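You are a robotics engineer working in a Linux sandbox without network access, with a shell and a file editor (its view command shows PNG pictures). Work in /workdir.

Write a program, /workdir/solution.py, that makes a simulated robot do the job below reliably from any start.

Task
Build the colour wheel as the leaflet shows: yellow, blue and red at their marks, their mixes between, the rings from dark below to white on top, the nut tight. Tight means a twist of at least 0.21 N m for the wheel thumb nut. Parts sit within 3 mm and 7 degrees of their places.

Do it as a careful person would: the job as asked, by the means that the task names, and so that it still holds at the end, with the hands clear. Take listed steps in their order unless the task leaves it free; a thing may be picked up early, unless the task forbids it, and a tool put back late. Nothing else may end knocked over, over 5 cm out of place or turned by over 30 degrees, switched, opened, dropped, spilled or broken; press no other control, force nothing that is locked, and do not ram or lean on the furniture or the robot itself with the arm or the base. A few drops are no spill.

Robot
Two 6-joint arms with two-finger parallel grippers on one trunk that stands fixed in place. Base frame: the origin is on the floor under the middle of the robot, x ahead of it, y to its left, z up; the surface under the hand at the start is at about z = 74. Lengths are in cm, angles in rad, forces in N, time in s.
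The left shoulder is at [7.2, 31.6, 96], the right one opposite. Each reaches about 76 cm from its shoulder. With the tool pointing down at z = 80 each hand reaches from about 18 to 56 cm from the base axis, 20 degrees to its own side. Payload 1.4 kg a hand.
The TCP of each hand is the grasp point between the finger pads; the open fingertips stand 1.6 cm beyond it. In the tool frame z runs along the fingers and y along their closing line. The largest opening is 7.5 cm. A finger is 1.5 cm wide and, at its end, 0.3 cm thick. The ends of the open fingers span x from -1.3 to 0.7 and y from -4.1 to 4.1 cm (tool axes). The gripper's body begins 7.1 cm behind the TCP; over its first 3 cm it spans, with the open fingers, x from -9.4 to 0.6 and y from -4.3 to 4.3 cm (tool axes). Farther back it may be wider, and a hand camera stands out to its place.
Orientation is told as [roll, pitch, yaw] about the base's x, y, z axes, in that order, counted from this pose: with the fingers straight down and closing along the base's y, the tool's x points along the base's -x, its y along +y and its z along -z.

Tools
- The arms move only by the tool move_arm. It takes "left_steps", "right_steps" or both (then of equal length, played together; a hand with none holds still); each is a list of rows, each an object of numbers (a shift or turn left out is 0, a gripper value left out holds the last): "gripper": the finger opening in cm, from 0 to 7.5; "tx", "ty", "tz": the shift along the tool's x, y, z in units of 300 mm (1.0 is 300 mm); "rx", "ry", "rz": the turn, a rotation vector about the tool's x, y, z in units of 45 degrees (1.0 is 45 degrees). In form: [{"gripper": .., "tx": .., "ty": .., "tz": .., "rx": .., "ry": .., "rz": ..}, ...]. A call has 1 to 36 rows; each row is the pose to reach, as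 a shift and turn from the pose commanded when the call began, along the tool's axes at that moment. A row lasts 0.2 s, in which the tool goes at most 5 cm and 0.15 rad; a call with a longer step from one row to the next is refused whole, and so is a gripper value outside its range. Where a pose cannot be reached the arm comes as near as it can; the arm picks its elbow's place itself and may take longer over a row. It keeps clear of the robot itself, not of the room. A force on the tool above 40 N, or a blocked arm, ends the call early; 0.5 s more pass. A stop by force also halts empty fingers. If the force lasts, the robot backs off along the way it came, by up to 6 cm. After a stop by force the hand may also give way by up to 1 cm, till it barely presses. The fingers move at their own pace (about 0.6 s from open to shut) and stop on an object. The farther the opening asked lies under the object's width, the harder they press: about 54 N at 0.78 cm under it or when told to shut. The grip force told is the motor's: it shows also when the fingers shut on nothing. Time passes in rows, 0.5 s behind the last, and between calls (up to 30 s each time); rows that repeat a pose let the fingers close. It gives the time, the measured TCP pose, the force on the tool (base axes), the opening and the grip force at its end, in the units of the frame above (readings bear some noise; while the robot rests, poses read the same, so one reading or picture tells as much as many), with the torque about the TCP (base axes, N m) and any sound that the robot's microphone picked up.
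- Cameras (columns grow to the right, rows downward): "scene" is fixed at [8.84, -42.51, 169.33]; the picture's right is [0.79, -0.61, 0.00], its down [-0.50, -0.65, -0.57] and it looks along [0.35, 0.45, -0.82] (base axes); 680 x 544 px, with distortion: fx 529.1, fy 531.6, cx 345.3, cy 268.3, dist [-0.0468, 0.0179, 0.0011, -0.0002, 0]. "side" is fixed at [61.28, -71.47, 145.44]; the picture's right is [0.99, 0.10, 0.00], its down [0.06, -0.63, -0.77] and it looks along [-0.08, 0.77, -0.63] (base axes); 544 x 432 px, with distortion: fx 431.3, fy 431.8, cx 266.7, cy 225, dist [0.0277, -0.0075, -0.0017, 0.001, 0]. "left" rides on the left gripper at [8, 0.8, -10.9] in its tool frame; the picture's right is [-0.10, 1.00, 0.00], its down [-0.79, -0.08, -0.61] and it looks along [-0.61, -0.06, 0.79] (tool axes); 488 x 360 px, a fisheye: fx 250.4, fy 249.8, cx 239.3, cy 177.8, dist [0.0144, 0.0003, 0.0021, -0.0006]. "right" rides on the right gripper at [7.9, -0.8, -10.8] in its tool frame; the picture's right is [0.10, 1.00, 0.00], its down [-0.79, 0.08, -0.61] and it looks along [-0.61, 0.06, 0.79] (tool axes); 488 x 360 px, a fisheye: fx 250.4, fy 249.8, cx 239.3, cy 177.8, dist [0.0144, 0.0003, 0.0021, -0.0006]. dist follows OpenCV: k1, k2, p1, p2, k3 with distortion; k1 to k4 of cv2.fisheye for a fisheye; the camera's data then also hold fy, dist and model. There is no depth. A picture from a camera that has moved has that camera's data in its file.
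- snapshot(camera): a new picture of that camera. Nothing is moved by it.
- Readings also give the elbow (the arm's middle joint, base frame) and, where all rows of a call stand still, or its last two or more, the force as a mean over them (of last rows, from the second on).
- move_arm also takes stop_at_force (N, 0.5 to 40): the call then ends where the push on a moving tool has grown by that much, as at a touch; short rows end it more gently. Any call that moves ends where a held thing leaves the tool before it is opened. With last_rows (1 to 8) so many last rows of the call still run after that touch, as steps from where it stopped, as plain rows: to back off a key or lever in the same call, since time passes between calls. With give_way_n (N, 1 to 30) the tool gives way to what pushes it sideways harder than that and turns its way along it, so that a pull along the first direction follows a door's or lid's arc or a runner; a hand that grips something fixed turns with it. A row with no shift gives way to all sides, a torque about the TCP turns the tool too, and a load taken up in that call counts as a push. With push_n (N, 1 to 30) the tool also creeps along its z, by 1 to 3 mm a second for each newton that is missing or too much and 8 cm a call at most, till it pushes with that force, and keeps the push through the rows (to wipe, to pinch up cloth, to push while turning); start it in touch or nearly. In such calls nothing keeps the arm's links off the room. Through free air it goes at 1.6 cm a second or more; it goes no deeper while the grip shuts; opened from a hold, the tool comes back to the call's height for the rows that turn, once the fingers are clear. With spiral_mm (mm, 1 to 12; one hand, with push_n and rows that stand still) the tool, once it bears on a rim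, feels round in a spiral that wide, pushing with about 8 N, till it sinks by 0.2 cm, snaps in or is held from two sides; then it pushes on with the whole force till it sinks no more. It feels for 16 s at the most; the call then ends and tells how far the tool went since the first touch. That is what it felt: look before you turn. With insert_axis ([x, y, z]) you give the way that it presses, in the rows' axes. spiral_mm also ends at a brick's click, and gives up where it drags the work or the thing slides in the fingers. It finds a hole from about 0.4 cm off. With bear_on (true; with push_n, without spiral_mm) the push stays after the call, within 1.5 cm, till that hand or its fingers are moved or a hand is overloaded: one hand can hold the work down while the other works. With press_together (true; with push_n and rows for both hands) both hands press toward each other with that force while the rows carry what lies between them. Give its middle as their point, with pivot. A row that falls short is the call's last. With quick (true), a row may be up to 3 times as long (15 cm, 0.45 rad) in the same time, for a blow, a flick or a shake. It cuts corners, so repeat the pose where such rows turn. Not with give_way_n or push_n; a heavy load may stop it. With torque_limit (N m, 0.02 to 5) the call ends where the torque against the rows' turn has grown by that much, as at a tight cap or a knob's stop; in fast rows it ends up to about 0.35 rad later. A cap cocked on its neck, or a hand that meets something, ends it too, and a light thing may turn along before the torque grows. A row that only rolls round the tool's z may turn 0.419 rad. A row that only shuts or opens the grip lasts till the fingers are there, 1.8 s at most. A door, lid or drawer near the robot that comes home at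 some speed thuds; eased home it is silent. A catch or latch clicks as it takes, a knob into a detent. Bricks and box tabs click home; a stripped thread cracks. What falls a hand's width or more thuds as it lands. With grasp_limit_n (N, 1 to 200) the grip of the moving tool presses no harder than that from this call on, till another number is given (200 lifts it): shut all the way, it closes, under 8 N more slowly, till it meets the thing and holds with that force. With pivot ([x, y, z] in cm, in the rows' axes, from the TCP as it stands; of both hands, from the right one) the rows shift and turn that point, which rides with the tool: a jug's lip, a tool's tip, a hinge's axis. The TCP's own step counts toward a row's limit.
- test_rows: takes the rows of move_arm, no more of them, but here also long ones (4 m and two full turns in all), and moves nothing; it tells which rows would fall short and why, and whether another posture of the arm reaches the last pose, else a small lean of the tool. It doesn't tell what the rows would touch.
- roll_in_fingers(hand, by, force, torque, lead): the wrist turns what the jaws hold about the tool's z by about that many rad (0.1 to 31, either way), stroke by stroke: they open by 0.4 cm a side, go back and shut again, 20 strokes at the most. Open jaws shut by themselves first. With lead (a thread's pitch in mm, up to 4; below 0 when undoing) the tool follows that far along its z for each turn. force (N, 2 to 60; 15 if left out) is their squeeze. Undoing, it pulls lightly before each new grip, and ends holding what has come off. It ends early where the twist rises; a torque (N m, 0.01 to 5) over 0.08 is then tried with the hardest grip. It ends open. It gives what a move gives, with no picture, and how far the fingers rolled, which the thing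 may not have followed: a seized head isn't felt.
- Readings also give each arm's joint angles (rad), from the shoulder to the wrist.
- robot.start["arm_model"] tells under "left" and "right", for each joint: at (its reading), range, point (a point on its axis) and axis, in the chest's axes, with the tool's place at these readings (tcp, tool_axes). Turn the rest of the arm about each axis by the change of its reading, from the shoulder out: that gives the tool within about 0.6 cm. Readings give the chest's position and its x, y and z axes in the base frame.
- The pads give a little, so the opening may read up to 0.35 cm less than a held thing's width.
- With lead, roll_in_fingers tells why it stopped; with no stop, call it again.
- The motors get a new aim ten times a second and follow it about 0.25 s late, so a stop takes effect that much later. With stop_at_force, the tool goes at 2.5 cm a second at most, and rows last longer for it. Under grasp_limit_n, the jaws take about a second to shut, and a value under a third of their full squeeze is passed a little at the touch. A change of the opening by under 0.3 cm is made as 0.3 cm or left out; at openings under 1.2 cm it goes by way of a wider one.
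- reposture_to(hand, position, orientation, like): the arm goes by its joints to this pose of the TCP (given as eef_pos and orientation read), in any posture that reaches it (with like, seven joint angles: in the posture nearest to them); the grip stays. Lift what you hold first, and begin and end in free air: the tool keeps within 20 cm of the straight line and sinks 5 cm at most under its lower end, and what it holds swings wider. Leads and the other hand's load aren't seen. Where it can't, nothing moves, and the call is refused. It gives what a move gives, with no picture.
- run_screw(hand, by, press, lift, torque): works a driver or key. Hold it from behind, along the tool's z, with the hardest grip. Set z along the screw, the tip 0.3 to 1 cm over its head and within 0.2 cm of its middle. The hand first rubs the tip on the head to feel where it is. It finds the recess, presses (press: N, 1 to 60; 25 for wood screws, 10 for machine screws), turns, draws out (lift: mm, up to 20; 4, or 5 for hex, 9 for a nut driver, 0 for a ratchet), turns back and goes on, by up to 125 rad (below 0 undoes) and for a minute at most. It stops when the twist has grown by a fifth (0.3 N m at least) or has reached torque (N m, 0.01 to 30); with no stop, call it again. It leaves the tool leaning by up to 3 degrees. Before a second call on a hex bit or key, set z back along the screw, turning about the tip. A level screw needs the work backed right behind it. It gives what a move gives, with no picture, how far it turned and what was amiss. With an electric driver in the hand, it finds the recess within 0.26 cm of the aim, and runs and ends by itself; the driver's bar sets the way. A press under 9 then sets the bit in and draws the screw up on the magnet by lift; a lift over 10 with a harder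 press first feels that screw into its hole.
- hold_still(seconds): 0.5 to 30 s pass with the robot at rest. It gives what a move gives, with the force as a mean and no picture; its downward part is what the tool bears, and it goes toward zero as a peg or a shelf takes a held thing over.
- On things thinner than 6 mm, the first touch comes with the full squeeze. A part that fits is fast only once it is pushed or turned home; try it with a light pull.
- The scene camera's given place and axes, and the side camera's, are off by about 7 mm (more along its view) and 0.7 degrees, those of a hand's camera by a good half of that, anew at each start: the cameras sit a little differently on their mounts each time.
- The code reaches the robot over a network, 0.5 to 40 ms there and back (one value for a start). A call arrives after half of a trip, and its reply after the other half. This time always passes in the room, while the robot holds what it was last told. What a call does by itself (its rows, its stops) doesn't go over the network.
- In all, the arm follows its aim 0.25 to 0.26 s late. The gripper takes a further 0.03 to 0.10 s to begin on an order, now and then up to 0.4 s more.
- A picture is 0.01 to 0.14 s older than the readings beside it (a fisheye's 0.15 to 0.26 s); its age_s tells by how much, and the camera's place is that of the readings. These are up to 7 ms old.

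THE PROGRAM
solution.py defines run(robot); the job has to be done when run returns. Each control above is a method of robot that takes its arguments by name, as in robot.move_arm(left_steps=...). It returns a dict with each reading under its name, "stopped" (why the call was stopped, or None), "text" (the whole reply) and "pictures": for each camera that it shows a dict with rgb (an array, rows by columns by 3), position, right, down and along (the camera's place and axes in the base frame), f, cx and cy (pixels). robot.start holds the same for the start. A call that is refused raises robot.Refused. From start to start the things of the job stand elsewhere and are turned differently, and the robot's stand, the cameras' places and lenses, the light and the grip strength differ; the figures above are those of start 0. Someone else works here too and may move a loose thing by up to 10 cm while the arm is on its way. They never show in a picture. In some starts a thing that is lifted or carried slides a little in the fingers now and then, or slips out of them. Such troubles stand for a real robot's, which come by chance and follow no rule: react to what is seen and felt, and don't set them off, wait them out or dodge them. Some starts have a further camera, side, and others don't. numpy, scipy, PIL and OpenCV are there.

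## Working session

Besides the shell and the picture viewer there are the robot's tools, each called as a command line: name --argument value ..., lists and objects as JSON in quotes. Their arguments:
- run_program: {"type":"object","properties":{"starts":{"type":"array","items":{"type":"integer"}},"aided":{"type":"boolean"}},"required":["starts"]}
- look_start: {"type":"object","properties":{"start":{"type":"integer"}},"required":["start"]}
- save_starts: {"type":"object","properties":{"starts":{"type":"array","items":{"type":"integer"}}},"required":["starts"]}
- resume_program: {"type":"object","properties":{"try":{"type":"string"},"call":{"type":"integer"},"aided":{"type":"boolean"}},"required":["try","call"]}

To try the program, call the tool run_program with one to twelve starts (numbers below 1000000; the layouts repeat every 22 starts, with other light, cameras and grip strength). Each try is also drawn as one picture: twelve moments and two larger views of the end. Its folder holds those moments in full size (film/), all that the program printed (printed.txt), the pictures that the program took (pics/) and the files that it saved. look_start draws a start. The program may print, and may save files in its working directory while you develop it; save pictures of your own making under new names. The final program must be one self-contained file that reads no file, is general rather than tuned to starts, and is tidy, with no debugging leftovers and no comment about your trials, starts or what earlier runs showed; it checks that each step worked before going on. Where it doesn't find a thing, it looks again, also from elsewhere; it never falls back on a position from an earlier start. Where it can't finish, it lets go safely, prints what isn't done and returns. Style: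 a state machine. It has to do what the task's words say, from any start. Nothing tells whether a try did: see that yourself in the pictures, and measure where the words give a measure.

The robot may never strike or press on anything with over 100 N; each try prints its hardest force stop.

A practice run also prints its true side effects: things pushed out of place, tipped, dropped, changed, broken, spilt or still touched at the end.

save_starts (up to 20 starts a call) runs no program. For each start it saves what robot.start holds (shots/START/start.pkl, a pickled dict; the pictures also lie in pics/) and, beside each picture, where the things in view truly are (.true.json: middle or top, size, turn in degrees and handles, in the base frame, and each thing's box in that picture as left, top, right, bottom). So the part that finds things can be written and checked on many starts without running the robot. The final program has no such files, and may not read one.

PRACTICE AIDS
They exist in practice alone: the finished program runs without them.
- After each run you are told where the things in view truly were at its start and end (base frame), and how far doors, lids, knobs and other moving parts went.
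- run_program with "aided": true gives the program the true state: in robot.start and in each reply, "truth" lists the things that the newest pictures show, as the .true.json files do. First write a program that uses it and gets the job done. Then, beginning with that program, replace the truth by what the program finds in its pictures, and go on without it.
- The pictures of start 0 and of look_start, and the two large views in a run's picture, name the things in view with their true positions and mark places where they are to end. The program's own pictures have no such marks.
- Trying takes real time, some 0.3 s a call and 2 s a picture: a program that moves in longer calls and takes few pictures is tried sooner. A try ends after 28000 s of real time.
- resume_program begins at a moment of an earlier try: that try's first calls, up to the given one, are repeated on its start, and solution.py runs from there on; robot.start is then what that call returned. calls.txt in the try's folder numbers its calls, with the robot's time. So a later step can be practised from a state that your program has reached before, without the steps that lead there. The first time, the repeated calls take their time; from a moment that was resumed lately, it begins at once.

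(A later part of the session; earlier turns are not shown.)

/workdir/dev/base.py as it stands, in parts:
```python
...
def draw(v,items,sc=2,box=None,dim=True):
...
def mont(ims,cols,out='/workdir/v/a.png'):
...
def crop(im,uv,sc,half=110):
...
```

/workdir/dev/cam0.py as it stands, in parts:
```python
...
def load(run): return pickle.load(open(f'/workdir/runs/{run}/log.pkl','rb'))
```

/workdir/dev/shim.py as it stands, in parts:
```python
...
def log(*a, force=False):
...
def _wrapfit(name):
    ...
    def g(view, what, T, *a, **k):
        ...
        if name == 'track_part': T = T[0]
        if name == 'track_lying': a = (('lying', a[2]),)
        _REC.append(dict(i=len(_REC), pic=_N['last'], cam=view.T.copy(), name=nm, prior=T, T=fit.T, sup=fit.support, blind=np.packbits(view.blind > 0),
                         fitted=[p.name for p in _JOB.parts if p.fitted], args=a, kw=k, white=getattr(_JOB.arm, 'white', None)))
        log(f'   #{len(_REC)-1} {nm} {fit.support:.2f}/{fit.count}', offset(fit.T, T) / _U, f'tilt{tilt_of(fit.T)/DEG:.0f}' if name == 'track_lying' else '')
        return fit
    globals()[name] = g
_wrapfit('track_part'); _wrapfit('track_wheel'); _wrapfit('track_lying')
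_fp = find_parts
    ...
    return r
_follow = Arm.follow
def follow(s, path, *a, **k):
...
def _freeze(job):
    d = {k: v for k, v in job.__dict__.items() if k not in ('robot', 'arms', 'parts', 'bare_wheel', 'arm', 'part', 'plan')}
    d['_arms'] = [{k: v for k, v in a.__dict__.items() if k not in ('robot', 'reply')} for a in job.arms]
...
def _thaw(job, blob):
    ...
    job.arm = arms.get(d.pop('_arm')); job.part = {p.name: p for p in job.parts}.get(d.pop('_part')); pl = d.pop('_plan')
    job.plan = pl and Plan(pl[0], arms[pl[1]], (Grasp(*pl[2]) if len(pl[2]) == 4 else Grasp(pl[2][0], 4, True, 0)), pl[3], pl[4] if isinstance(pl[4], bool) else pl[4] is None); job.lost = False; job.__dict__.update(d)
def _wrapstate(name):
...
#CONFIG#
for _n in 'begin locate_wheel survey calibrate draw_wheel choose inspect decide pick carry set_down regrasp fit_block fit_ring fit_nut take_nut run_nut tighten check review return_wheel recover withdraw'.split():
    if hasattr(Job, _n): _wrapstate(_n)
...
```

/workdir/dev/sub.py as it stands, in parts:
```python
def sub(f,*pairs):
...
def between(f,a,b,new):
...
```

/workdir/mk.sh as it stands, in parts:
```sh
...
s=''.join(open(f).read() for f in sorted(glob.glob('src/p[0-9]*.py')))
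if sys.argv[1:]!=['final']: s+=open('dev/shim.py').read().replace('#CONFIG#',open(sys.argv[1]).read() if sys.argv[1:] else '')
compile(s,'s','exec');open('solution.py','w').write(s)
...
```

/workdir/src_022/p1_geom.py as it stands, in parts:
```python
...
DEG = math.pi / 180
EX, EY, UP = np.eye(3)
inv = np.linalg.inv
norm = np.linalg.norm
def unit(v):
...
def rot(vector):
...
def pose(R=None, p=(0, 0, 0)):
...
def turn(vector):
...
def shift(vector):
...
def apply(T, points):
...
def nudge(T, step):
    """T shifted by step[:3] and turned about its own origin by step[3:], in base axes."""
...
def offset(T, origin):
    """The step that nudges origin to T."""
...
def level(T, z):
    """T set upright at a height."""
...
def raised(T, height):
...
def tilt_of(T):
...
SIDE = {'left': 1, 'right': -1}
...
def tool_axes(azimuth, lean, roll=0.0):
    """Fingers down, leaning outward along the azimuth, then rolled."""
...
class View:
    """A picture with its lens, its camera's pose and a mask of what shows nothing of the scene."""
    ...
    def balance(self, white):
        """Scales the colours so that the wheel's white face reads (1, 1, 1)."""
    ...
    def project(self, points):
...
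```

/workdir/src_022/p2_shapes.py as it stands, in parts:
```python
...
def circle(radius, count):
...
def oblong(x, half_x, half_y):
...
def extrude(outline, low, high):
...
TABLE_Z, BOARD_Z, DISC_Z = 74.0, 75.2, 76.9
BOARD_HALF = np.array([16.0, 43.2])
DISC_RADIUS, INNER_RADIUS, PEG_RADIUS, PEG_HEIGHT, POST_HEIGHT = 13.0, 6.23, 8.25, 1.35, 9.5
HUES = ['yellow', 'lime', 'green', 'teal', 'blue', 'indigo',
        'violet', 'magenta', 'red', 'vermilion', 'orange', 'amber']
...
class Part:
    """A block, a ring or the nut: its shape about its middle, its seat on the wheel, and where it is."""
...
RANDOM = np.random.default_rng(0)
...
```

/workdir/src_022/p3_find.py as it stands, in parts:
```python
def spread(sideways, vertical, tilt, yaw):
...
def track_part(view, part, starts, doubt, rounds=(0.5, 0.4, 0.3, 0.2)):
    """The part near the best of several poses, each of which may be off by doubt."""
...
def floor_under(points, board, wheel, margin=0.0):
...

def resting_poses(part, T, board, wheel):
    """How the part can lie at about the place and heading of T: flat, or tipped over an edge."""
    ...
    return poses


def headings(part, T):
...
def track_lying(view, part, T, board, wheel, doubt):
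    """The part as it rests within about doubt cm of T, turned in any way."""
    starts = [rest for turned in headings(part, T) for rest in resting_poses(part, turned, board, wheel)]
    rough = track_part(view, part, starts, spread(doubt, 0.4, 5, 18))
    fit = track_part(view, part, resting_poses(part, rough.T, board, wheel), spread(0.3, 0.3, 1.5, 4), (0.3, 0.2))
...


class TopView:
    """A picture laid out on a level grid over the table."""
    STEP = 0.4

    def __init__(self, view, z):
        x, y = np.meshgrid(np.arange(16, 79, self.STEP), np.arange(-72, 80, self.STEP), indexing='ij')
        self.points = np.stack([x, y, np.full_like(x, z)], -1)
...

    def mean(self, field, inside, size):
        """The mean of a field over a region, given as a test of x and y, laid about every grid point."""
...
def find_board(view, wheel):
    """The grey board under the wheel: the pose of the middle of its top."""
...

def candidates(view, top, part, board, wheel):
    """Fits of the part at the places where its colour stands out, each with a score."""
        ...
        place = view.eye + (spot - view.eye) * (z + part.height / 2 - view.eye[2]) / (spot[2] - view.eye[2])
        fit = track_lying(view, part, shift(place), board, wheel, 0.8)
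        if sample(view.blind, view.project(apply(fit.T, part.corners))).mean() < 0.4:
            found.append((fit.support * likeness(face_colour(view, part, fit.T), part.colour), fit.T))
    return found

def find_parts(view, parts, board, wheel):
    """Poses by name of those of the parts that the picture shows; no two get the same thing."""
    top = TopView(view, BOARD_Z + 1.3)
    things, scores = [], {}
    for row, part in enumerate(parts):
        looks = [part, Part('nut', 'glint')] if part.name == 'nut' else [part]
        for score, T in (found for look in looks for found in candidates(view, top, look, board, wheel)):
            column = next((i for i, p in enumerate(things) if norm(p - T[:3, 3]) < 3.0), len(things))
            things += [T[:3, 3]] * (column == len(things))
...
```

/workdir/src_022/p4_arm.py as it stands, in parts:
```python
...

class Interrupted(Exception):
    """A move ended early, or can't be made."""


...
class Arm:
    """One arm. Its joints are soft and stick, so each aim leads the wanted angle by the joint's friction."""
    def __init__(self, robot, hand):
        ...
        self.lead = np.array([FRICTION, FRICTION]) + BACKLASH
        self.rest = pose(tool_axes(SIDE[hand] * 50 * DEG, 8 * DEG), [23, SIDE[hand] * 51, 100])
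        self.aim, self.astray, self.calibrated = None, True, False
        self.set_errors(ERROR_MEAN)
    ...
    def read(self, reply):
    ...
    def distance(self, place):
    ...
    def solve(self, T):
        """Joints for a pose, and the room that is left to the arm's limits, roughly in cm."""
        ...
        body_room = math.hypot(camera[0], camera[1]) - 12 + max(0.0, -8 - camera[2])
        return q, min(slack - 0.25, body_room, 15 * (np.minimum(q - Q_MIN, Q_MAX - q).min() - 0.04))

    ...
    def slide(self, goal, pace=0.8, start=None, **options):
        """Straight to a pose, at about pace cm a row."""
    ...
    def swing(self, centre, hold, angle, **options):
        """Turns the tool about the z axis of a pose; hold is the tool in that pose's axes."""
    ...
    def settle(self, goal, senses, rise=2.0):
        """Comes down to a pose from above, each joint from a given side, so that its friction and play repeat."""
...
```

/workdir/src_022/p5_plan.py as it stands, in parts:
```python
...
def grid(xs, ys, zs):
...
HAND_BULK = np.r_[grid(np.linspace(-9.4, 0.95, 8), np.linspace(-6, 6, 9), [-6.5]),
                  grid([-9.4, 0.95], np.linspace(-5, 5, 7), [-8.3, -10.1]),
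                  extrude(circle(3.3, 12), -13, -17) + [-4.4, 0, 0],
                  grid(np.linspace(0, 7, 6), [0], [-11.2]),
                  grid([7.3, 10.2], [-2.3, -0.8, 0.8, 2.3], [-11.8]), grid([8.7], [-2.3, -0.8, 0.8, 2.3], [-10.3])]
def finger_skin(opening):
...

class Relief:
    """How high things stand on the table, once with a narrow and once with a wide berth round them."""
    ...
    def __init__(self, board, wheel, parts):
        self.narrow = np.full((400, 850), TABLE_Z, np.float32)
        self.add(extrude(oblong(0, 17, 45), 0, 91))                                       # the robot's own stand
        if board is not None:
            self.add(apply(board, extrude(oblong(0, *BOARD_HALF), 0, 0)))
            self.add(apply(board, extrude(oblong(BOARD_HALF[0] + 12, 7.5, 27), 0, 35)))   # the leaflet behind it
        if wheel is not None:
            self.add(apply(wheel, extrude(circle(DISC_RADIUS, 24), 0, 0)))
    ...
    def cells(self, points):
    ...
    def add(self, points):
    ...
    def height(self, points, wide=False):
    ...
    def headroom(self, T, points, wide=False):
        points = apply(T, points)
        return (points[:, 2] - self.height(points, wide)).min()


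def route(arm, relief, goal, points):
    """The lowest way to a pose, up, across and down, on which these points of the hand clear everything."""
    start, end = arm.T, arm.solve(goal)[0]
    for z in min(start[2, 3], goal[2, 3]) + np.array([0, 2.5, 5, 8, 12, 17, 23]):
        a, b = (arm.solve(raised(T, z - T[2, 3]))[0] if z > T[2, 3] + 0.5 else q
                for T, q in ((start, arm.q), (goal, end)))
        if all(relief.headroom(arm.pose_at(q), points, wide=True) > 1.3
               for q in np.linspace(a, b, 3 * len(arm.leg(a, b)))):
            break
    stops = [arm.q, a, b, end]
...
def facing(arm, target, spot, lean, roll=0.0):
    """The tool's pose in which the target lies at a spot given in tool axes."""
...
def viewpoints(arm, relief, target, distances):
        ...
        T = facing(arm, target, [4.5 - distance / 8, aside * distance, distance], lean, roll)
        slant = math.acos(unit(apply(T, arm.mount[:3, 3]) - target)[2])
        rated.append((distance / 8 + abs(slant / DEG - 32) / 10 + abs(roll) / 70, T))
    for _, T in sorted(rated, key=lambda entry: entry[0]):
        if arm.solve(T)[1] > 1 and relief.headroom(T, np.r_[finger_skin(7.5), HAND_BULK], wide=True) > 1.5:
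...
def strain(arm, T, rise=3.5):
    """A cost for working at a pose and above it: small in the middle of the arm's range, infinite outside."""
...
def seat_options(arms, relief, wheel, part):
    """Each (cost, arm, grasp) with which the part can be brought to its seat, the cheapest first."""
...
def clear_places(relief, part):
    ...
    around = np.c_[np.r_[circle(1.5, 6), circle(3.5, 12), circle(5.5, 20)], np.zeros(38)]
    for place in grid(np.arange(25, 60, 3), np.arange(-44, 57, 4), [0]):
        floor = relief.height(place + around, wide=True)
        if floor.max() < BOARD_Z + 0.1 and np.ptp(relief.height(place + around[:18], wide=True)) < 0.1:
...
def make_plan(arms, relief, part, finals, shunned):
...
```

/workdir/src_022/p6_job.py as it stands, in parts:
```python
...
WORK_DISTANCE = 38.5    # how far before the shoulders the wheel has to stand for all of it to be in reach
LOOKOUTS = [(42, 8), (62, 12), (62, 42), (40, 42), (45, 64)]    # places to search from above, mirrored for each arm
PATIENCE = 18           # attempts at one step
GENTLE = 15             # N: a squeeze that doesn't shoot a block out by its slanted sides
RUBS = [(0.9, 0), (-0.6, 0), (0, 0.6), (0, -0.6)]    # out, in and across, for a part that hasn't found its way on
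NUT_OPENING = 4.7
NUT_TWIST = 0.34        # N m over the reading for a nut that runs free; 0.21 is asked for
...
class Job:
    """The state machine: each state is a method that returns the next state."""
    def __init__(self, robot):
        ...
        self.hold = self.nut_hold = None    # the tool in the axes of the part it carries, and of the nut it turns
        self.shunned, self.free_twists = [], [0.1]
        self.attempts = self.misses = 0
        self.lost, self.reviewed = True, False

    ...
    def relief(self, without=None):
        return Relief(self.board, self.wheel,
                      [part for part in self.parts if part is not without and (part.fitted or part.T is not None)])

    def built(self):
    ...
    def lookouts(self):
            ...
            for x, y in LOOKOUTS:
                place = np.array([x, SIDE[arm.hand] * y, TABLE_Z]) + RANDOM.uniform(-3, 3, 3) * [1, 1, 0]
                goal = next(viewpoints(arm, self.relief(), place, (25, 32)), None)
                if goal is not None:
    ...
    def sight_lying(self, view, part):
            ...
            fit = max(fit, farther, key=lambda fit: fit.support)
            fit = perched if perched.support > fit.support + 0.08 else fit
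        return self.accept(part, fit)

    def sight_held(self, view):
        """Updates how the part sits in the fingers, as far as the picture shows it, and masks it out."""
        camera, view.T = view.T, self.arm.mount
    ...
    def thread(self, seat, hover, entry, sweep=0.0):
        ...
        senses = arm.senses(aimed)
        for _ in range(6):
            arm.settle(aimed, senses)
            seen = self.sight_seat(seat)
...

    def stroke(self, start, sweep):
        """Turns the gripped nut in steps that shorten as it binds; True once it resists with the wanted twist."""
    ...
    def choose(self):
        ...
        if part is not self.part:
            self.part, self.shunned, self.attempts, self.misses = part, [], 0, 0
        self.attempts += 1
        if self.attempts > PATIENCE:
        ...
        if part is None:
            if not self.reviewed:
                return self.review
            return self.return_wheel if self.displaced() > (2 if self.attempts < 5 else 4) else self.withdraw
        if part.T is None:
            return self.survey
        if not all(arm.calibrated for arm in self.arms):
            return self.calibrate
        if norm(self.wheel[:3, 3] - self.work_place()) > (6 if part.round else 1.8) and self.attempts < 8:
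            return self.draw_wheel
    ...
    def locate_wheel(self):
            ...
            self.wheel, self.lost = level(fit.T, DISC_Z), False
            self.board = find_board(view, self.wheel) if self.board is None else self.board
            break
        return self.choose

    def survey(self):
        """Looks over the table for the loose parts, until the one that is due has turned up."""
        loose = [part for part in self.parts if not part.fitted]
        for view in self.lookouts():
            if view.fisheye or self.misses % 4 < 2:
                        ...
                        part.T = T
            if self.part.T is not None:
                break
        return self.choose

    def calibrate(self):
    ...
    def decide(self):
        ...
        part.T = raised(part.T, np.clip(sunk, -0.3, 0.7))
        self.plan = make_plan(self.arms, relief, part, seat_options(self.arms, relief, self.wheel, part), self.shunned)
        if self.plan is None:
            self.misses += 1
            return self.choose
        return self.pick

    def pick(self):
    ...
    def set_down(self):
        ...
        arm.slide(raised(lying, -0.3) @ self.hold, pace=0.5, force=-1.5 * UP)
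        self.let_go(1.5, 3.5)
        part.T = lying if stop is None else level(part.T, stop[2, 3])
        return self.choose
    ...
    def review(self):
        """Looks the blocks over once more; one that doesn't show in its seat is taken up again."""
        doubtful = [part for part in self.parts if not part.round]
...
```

```bash
cd /workdir; python - <<'P'
exec(open('/workdir/dev/sub.py').read())
# ---- shapes
sub('src/p2_shapes.py',("BOARD_HALF = np.array([16.0, 43.2])\n","BOARD_HALF = np.array([16.0, 43.2])\nTABLE_HALF = 61.0       # from the middle of the board to the table's ends; there is a wall at the left one\n"))
# ---- finder
sub('src/p3_find.py',
("    starts = [rest for turned in headings(part, T) for rest in resting_poses(part, turned, board, wheel)]\n",
 "    starts = [rest for flat in headings(part, level(T, 0)) for rest in resting_poses(part, flat, board, wheel)]\n"),
("class TopView:\n",'''def track_upended(view, part, T, board, wheel):
    """The part near the place of T as it stands on one of its sides or leans steeply."""
    floor, starts = floor_under(T[None, :3, 3], board, wheel)[0], []
    for side, tilt, yaw in product((0,) if part.round else (0, 105, 180, 255), (90, 45), range(0, 360, 45)):
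        R = rot(UP * yaw * DEG) @ rot(EY * tilt * DEG) @ rot(UP * -side * DEG)
        starts.append(pose(R, [T[0, 3], T[1, 3], floor - (part.corners @ R.T)[:, 2].min()]))
    return track_part(view, part, starts, spread(1.2, 0.4, 8, 18))


class TopView:
'''),
("np.arange(16, 79, self.STEP)","np.arange(16, 82, self.STEP)"),
("def candidates(view, top, part, board, wheel):","def candidates(view, top, part, board, wheel, thorough):"),
("""        fit = track_lying(view, part, shift(place), board, wheel, 0.8)
""","""        fit = track_lying(view, part, shift(place), board, wheel, 0.8)
        if thorough and fit.support < 0.4:
            fit = max(fit, track_upended(view, part, fit.T, board, wheel), key=lambda fit: fit.support)
"""),
("""    \"\"\"Poses by name of those of the parts that the picture shows; no two get the same thing.\"\"\"
    top = TopView(view, BOARD_Z + 1.3)
""","""    \"\"\"Poses by name of those of the parts that the picture shows; no two get the same thing.

    The first part is also looked for as it would stand on a side.
    \"\"\"
    top = TopView(view, BOARD_Z + 1.3)
    top.clear *= ~inside_leaflet(apply(inv(board), top.points))
"""),
("candidates(view, top, look, board, wheel)):","candidates(view, top, look, board, wheel, row == 0)):"),
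("def resting_poses(part, T, board, wheel):",'''def inside_leaflet(points):
    """Which of these points, in the board's axes, lie where the leaflet stands behind it."""
    return (points[..., 0] > LEAFLET[:, 0].min() + 1) & (abs(points[..., 1]) < LEAFLET[:, 1].max())


def resting_poses(part, T, board, wheel):'''))
sub('src/p2_shapes.py',("DISC_RADIUS, INNER_RADIUS,","LEAFLET = oblong(28.5, 7.5, 22.5)   # where it stands, in the board's axes\nDISC_RADIUS, INNER_RADIUS,"))
# ---- arm
sub('src/p4_arm.py',
("        self.rest = pose(tool_axes(SIDE[hand] * 50 * DEG, 8 * DEG), [23, SIDE[hand] * 51, 100])\n",
 "        azimuth, place = RESTS[hand]\n        self.rest = pose(tool_axes(azimuth, 8 * DEG), place)\n        self.wall = NEAREST_WALL\n"),
("\n\nclass Interrupted(Exception):","""
RESTS = {'left': (32 * DEG, [28, 44, 100]), 'right': (-50 * DEG, [23, -51, 100])}
NEAREST_WALL = 56.0     # how far left the arms may go until the board has shown where the table ends


class Interrupted(Exception):"""),
("        return q, min(slack - 0.25, body_room, 15 *","        wall_room = self.wall - 9.5 - apply(T, [-4.4, 0, -22])[1]\n        return q, min(slack - 0.25, body_room, wall_room, 15 *"))
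# ---- plan
sub('src/p5_plan.py',
("""        self.narrow = np.full((400, 850), TABLE_Z, np.float32)
""","""        self.board = board
        self.narrow = np.full((400, 850), TABLE_Z, np.float32)
        self.narrow[:, self.cells(np.array([0, wall_beside(board)]))[1]:] = 200
"""),
("            self.add(apply(board, extrude(oblong(BOARD_HALF[0] + 12, 7.5, 27), 0, 35)))   # the leaflet behind it\n",
 "            self.add(apply(board, extrude(LEAFLET, 0, 35)))\n"),
("91))                                       # the robot's own stand","91))     # the robot's own stand"),
("class Relief:",'''def wall_beside(board):
    return NEAREST_WALL if board is None else board[1, 3] + TABLE_HALF


class Relief:'''),
("""        return (points[:, 2] - self.height(points, wide)).min()
""",'''        return (points[:, 2] - self.height(points, wide)).min()

    def inland(self, place):
        """Whether a place is well away from the table's edges."""
        return place[0] > 24 and abs(place[1] - self.board[1, 3]) < TABLE_HALF - 8

    def screens(self, target, eye):
        """Whether something stands between a place and a camera."""
        line = np.linspace(target, eye, 30)
        line = line[norm((line - target)[:, :2], axis=1) > 3.5]
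        return bool((self.height(line, wide=True) > line[:, 2]).any())
'''),
("""        slant = math.acos(unit(apply(T, arm.mount[:3, 3]) - target)[2])
        rated.append((distance / 8 + abs(slant / DEG - 32) / 10 + abs(roll) / 70, T))
""","""        eye = apply(T, arm.mount[:3, 3])
        slant = math.acos(unit(eye - target)[2])
        rated.append((distance / 8 + abs(slant / DEG - 32) / 10 + abs(roll) / 70 + 3 * relief.screens(target, eye), T))
"""),
("""    for place in grid(np.arange(25, 60, 3), np.arange(-44, 57, 4), [0]):
""","""    for place in filter(relief.inland, grid(np.arange(25, 60, 3), np.arange(-44, 57, 4), [0])):
"""))
open('src/p5_plan.py','a').write('''

def upended(T):
    return tilt_of(T) > 50 * DEG


def drag_ways(arms, relief, part):
    """Shifts that would bring a part nearer or into the open, the best first; an upended part is pulled over."""
    centre, outline = part.T[:3, 3], apply(part.T, part.body.edges['point'])
    halo = np.r_[outline, outline + 1.8 * unit((outline - centre) * [1, 1, 0])]
    floor = TABLE_Z if centre[2] - part.height / 2 < TABLE_Z + 0.3 else max(BOARD_Z, outline[:, 2].min())

    def cost(way):
        reach = min(arm.distance(centre + way) for arm in arms)
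        crowding = (relief.height(halo + way) > max(floor, BOARD_Z) + 0.1).mean()
        uneven = np.ptp(relief.height(outline + way)) > 0.5
        return (max(0.0, abs(reach - 45) - 15) / 2 + 6 * crowding + 0.5 * uneven + 0.03 * norm(way)
                + 3 * (not relief.inland(centre + way)))

    def blocked(way):
        return (relief.height(outline + way) > floor + 0.1).sum()

    if upended(part.T):
        return sorted((side * 3.2 * unit(part.T[:3, 2] * [1, 1, 0]) for side in (1, -1)), key=cost)
    ways, stay = [], np.zeros(3)
    for direction in unit(np.c_[circle(1, 24), np.zeros(24)]):
        steps = [stay]
        while len(steps) < 24 and blocked(steps[-1] + direction / 2) <= blocked(stay):
            steps.append(steps[-1] + direction / 2)
        ways.append(min(steps, key=cost))
    return [way + 0.7 * unit(way) for way in sorted(ways, key=cost) if cost(way) < cost(stay) - 0.3]


def touches(arm, part):
    """Poses in which the tips of the shut fingers lie on the part's top, the least strained first."""
    faces, rated = part.body.solids[0] @ inv(part.T), []
    faces = faces[faces[:, 2] > 0.3]
    for inset in (0,) if upended(part.T) else (0, 0.6, 1.2):
        spot = part.T[:3, 3] + inset * unit((arm.shoulder - part.T[:3, 3]) * [1, 1, 0])
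        spot = spot + UP * (-(faces[:, :3] @ spot + faces[:, 3]) / faces[:, 2]).min()
        for lean, roll in product((15, 30, 40, 46, 52), (0, 90, -90)):
            T = facing(arm, spot, [0.22 if roll else 0.87, 0, 1.62], lean, roll)
            rated.append((strain(arm, T, 4.5) + 3 * inset + abs(roll) / 90, T))
    return [T for cost, T in sorted(rated, key=lambda entry: entry[0]) if cost < math.inf]


def plan_drag(arms, relief, part):
    """The arm, its pose on the part and the shift with which to drag a part that can't be taken well; else None."""
    ways = drag_ways(arms, relief, part)[:6]
    for arm in sorted(arms, key=lambda arm: abs(arm.distance(part.T[:3, 3]) - 42)):
        for way, T in product(ways, touches(arm, part)):
            stations = [shift(way * share) @ T for share in (0, 0.5, 1)]
            if strain(arm, stations[-1]) < math.inf and all(relief.headroom(S, HAND_BULK, wide=True) > 0.8 and
                                                            relief.headroom(S, finger_skin(0.4)) > 0.1 for S in stations):
                return arm, T, way
    return None
''')
# ---- job
sub('src/p6_job.py',
("LOOKOUTS = [(42, 8), (62, 12), (62, 42), (40, 42), (45, 64)]    # places to search from above, mirrored for each arm\n",
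 "LOOKOUTS = [(40, 12), (64, 14), (64, 44), (38, 44)]     # places to search, y counted from the board to each side\n"),
("RUBS = [(0.9, 0), (-0.6, 0), (0, 0.6), (0, -0.6)]    # out, in and across, for a part that hasn't found its way on\n",
 "RUBS = [0, 0.9, -0.6]   # outward from the post, for a part that rests on the rim of its peg\n"
 "HOPS = [(0, 0), (0.25, 0), (-0.25, 0), (0, 0.25), (0, -0.25), (0.45, 0), (-0.45, 0)]    # along and across the view\n"
 "AWKWARD = 8             # the cost of a grasp above which the part is rather dragged to a better place first\n"),
("""        self.shunned, self.free_twists = [], [0.1]
        self.attempts = self.misses = 0
""","""        self.shunned, self.obstacles, self.free_twists = [], [], [0.1]
        self.attempts = self.misses = self.drags = self.surveys = 0
"""),
("""        return Relief(self.board, self.wheel,
                      [part for part in self.parts if part is not without and (part.fitted or part.T is not None)])
""","""        known = [part for part in self.parts if part is not without and (part.fitted or part.T is not None)]
        return Relief(self.board, self.wheel, known + self.obstacles)
"""),
("""                place = np.array([x, SIDE[arm.hand] * y, TABLE_Z]) + RANDOM.uniform(-3, 3, 3) * [1, 1, 0]
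""","""                middle = 0 if self.board is None else self.board[1, 3]
                place = np.array([x, middle + SIDE[arm.hand] * y, TABLE_Z]) + RANDOM.uniform(-3, 3, 3) * [1, 1, 0]
"""),
("""            fit = perched if perched.support > fit.support + 0.08 else fit
""","""            fit = perched if perched.support > fit.support + 0.08 else fit
        if fit.support < 0.55:
            standing = track_upended(view, part, part.T, self.board, self.wheel)
            fit = standing if standing.support > fit.support + 0.08 else fit
"""),
("""            self.part, self.shunned, self.attempts, self.misses = part, [], 0, 0
""","""            self.part, self.shunned = part, []
            self.attempts = self.misses = self.drags = 0
"""),
("""            if not self.reviewed:
                return self.review
            return self.return_wheel""","""            return self.return_wheel"""),
("""        if part.T is None:
            return self.survey
        if not all(arm.calibrated for arm in self.arms):
            return self.calibrate
""","""        if self.surveys and not all(arm.calibrated for arm in self.arms):
            return self.calibrate
        if part.T is None or self.surveys < 2:
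            return self.survey
        if part.round and not self.reviewed:
            return self.review
"""),
("""            self.board = find_board(view, self.wheel) if self.board is None else self.board
""","""            self.board = find_board(view, self.wheel) if self.board is None else self.board
            for arm in self.arms:
                arm.wall = wall_beside(self.board)
"""),
("""        \"\"\"Looks over the table for the loose parts, until the one that is due has turned up.\"\"\"
        loose = [part for part in self.parts if not part.fitted]
""","""        \"\"\"Looks over the table for the loose parts: once in passing, once for them all, then for the one that's due.\"\"\"
        loose = [part for part in self.parts if not part.fitted]
        wanted = [[], loose, [self.part]][min(self.surveys, 2)]
        self.surveys += 1
"""),
("""            if self.part.T is not None:
                break
        return self.choose
""","""            if all(part.T is not None for part in wanted):
                break
        return self.choose
"""),
("""        self.plan = make_plan(self.arms, relief, part, seat_options(self.arms, relief, self.wheel, part), self.shunned)
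        if self.plan is None:
            self.misses += 1
            return self.choose
        return self.pick
""",'''        finals = seat_options(self.arms, relief, self.wheel, part)
        self.plan = None if upended(part.T) else make_plan(self.arms, relief, part, finals, self.shunned)
        return self.drag if self.plan is None or (self.plan.cost > AWKWARD and self.drags < 2) else self.pick

    def drag(self):
        """Sets the shut fingers on the part and draws it to where it can be taken; one on its side falls over."""
        part, found = self.part, plan_drag(self.arms, self.relief(self.part), self.part)
        self.drags += 1
        if found is None:
            self.misses += 1
            return self.choose if self.plan is None else self.pick
        arm, touch, way = found
        grasp = inv(part.T) @ raised(touch, 0.6)
        if self.approach(arm, grasp, 0.0):
            touch = raised(part.T @ grasp, -0.8)
            arm.slide(touch, pace=0.4, force=-2 * UP)
            arm.slide(shift(way) @ touch, pace=0.4, start=touch, force=unit(way) - 2.5 * UP)
            part.T = shift(offset(arm.T, touch)[:3] * [1, 1, 0]) @ part.T
            arm.slide(raised(arm.T, 5))
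        return self.choose
'''),
("""        self.let_go(1.5, 3.5)
        part.T = lying""","""        if stop is not None and self.height_over(stop) > 1.2:       # something unseen lies there
            self.obstacles.append(Part('blue'))
            self.obstacles[-1].T = stop
            arm.slide(raised(arm.T, 3))
            return self.choose
        self.let_go(1.5, 3.5)
        part.T = lying"""),
('''"""Looks the blocks over once more; one''','''"""Looks the blocks over once more before the rings hide them; one'''),
)
between('src/p6_job.py',"        for _ in range(6):\n            arm.settle(aimed, senses)","    def stroke(",'''        hops = HOPS[:4] if sweep else list(HOPS)
        for _ in range(len(hops) + 3):
            arm.settle(aimed, senses)
            seen = self.sight_seat(seat)
            miss = offset(seen @ shift(UP * hover) @ self.hold, arm.T)
            aimed = nudge(aimed, miss)
            if arm.solve(aimed)[1] < -0.7 or not hops:
                break
            if norm(miss[:3]) > 0.6 or norm(miss[3:]) > 3 * DEG:
                continue
            along, across = hops.pop(0)
            lowered = shift(along * np.cross(aimed[:3, 1], UP) + across * aimed[:3, 1]) @ raised(aimed, entry - hover)
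            arm.settle(lowered, senses)
            if sweep:
                arm.swing(raised(seen, entry), self.hold, -sweep, force=-3 * UP)
            for rub in [] if sweep else RUBS:
                if self.height_over(seen) > entry + 0.12:
                    arm.slide(shift(rub * seen[:3, 0]) @ lowered, pace=0.25, force=-2.5 * UP, rest=2)
            if self.height_over(seen) < entry + 0.12:
                return seen
            arm.slide(raised(arm.T, 2))
            if sweep:
                arm.swing(raised(seen, 2) @ turn(-UP * sweep), self.hold, sweep)
        return None

''')
sub('dev/shim.py',("inspect decide pick","inspect decide drag pick"),
("_wrapfit('track_lying')","_wrapfit('track_lying'); _wrapfit('track_upended')"),
("        if name == 'track_lying': a = (('lying', a[2]),)\n","        if name == 'track_lying': a = (('lying', a[2]),)\n        if name == 'track_upended': a = ('upended',)\n"),
("if name == 'track_lying' else '')","if name in ('track_lying', 'track_upended') else '')"),
("d = {k: v for k, v in job.__dict__.items() if k not in ('robot',","d = {k: v for k, v in job.__dict__.items() if k not in ('obstacles', 'robot',"),
("job.lost = False; job.__dict__.update(d)","job.lost = False; job.surveys = 2; job.__dict__.update(d)\n    for a in job.arms: a.wall = wall_beside(job.board); a.rest = Arm(job.robot, a.hand).rest"),
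("_follow = Arm.follow","""_pd = plan_drag
def plan_drag(arms, relief, part):
    r = _pd(arms, relief, part)
    log('   DRAG', part.T[:3, 3], f'tilt{tilt_of(part.T)/DEG:.0f}', 'plan', _JOB.plan and round(_JOB.plan.cost, 1), r and (r[0].hand, f'lean{tilt_of(r[1])/DEG:.0f}', f'roll{r[0].solve(r[1])[0][5]/DEG:.0f}', f'room{r[0].solve(r[1])[1]:.1f}', r[2]))
    return r
_follow = Arm.follow"""))
P
cat > dev/t54.py <<'P'
exec(open('/workdir/dev/base.py').read())
import types
# drag plans at recorded states
def thaw(run,call):
    D=pickle.load(open(f'/workdir/runs/{run}/rec.pkl','rb'));d=pickle.loads(D['states'][call][1])
    class R: start=pickle.load(open('/workdir/shots/0/start.pkl','rb'))
    job=Job(R)
    for a,x in zip(job.arms,d.pop('_arms')): a.__dict__.update(x);a.wall=wall_beside(d['board'])
    for p,x in zip(job.parts,d.pop('_parts')): p.__dict__.update(x)
    job.part={p.name:p for p in job.parts}.get(d.pop('_part'));job.__dict__.update({k:v for k,v in d.items() if k[0]!='_'});return job,D
if __name__=='__main__':
  for run,call in (('022_start28',149),('022_start28',157),('022_start24',132),('022_start24',162)):
    job,D=thaw(run,call);t=time.time();rel=job.relief(job.part);print(run,call,job.part.T[:3,3],job.board[:2,3],[w[:2].round(1).tolist() for w in drag_ways(job.arms,rel,job.part)[:5]])
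    r=plan_drag(job.arms,rel,job.part);print('  ',r and (r[0].hand,tilt_of(r[1])/DEG,r[0].solve(r[1]),r[1][:3,3],r[2]),time.time()-t)
  job,D=thaw('022_start35',226);ims=[]
  for i in (88,92):
    r=D['rec'][i];p=dict(D['pics'][r['pic']][2]);p['rgb']=cv2.imdecode(np.frombuffer(p['rgb'],np.uint8),1);v=View(p);v.balance(r['white']);v.T=r['cam'];v.blind=np.unpackbits(r['blind'])[:v.blind.size].reshape(v.blind.shape).astype(np.float32)
    for k in range(3):
        t=time.time();f=track_upended(v,job.part,r['prior'],job.board,job.wheel);print(f.support,f.T[:3,3],tilt_of(f.T)/DEG,time.time()-t)
        ims.append(crop(draw(v,[(job.part.shape,f.T)],2.5,dim=False),v.project(f.T[:3,3]),2.5,150))
  mont(ims,6);job.part.T=f.T;r=plan_drag(job.arms,job.relief(job.part),job.part);print('  ',r and (r[0].hand,tilt_of(r[1])/DEG,r[0].solve(r[1]),r[1][:3,3],r[2]))
P
python dev/t54.py
```

```text
022_start28 149 [ 72.23 -14.1   75.46] [55.43  7.46] [[-6.9, -6.9], [-6.1, -10.6], [-10.6, -6.1], [-6.5, -1.7], [-8.6, 8.6]]
   ('right', 40.00000000000001, (array([ 0.32,  1.25,  0.88,  0.26,  1.65, -1.57]), 2.4299397212917455), array([ 71.16, -14.12,  77.65]), array([-6.86, -6.86,  0.  ])) 0.0884556770324707
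022_start28 157 [ 78.68 -21.04  74.83] [55.43  7.46] [[-4.4, -4.4], [-4.5, -2.6], [-4.1, -7.1], [-4.5, -1.2], [-4.5, 1.2]]
   ('right', 52.0, (array([0.04, 1.48, 0.59, 0.12, 1.53, 1.45]), 0.5487389587129101), array([ 77.43, -21.4 ,  76.73]), array([-4.38, -4.38,  0.  ])) 0.08403658866882324
022_start24 132 [ 72.3  -37.21  75.78] [55.88 -2.02] [[-8.9, 2.4], [-9.2, 0.0], [-9.4, -2.5], [-8.8, 5.1], [-9.7, -5.6]]
   ('right', 40.00000000000001, (array([-0.19,  1.31,  0.77,  0.43,  1.54,  1.4 ]), 1.405527287870946), array([ 71.25, -37.33,  77.96]), array([-8.89,  2.38,  0.  ])) 0.11222076416015625
022_start24 162 [ 76.67 -35.79  74.86] [55.88 -2.02] [[-2.7, 0.0], [-2.6, 0.7], [-2.6, -0.7], [-2.3, 2.3], [-2.3, 1.3]]
   ('right', 52.0, (array([-0.16,  1.46,  0.65,  0.18,  1.53,  1.41]), 0.7032391333035974), array([ 75.39, -35.92,  76.76]), array([-2.7,  0. ,  0. ])) 0.08703160285949707
0.8279859417046352 [ 51.88 -27.71  76.19] 89.70244497834238 1.8417224884033203
0.7978515608902572 [ 51.98 -27.58  76.02] 86.00701375959046 1.8380649089813232
0.7786981162359053 [ 51.97 -27.58  76.01] 85.60066339764427 1.854867696762085
0.6779363291620969 [ 51.32 -27.8   75.88] 89.27643956815496 1.8623454570770264
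0.6700759137282559 [ 51.52 -27.71  75.92] 89.18720125397671 1.875382900238037
0.6665695548272443 [ 51.5  -27.71  75.93] 89.10005239605256 1.8993258476257324
   ('right', 40.00000000000001, (array([ 0.05,  0.53,  2.05, -0.15,  1.6 ,  0.  ]), np.float64(14.467207155746289)), array([ 51.13, -27.73,  80.09]), array([ 0.31, -3.18, -0.  ]))
```

View /workdir/v/a.png

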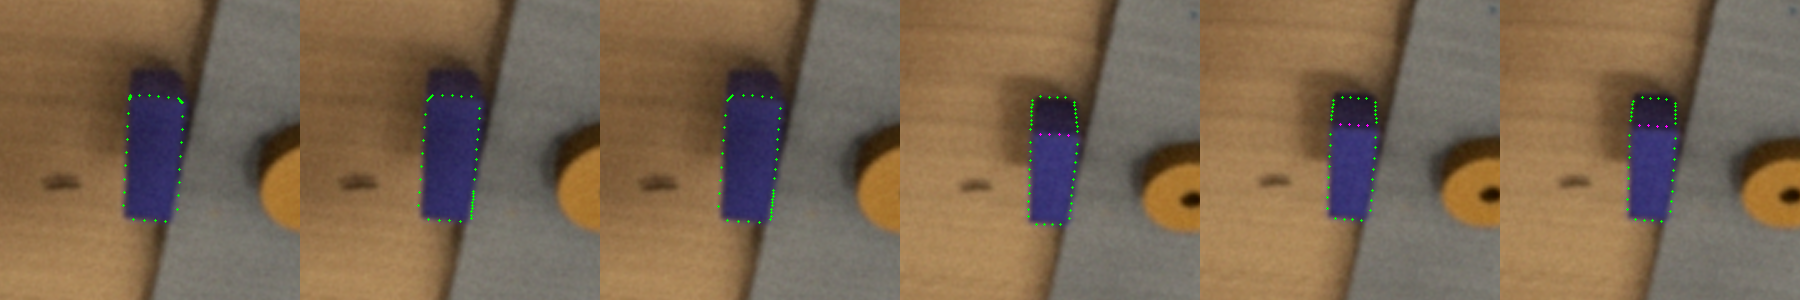

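```bash
cd /workdir; ls; wc -l src/*.py; cat mk.sh; ls dev | head -100
```

```text
dev
mk.sh
pics
runs
shots
solution.py
src
src_021
src_022
src_old1
start0
v
  217 src/p1_geom.py
  311 src/p2_shapes.py
  209 src/p3_find.py
  217 src/p4_arm.py
  349 src/p5_plan.py
  599 src/p6_job.py
 1902 total
#!/bin/bash
# mk.sh [config file]: builds solution.py with the dev shim
cd /workdir; python - "$@" <<'P'
import sys,glob
s=''.join(open(f).read() for f in sorted(glob.glob('src/p[0-9]*.py')))
if sys.argv[1:]!=['final']: s+=open('dev/shim.py').read().replace('#CONFIG#',open(sys.argv[1]).read() if sys.argv[1:] else '')
compile(s,'s','exec');open('solution.py','w').write(s)
P
D.pkl
base.py
c1.py
c2.py
c3.py
c4.py
c5.py
c6.py
c60.py
c7.py
c8.py
cal.pkl
cal2.pkl
cal3.pkl
cam0.py
col0.pkl
col0.py
col1.py
e1.py
e2.py
e3.py
e4.py
e5.py
fing.pkl
fing.py
kin0.py
lay.pkl
lib0.py
mont.py
o1
o2
shim.py
show.py
sub.py
t1.py
t10.py
t11.py
t12.py
t13.py
t14.py
t14b.py
t15.py
t16.py
t17.py
t18.py
t19.py
t2.py
t20.py
t21.py
t22.py
t23.py
t24.py
t25.py
t3.py
t30.py
t31.py
t32.py
t4.py
t40.py
t41.py
t42.py
t43.py
t44.py
t45.py
t5.py
t50.py
t51.py
t52.py
t53.py
t54.py
t6.py
t7.py
trk0.py
```

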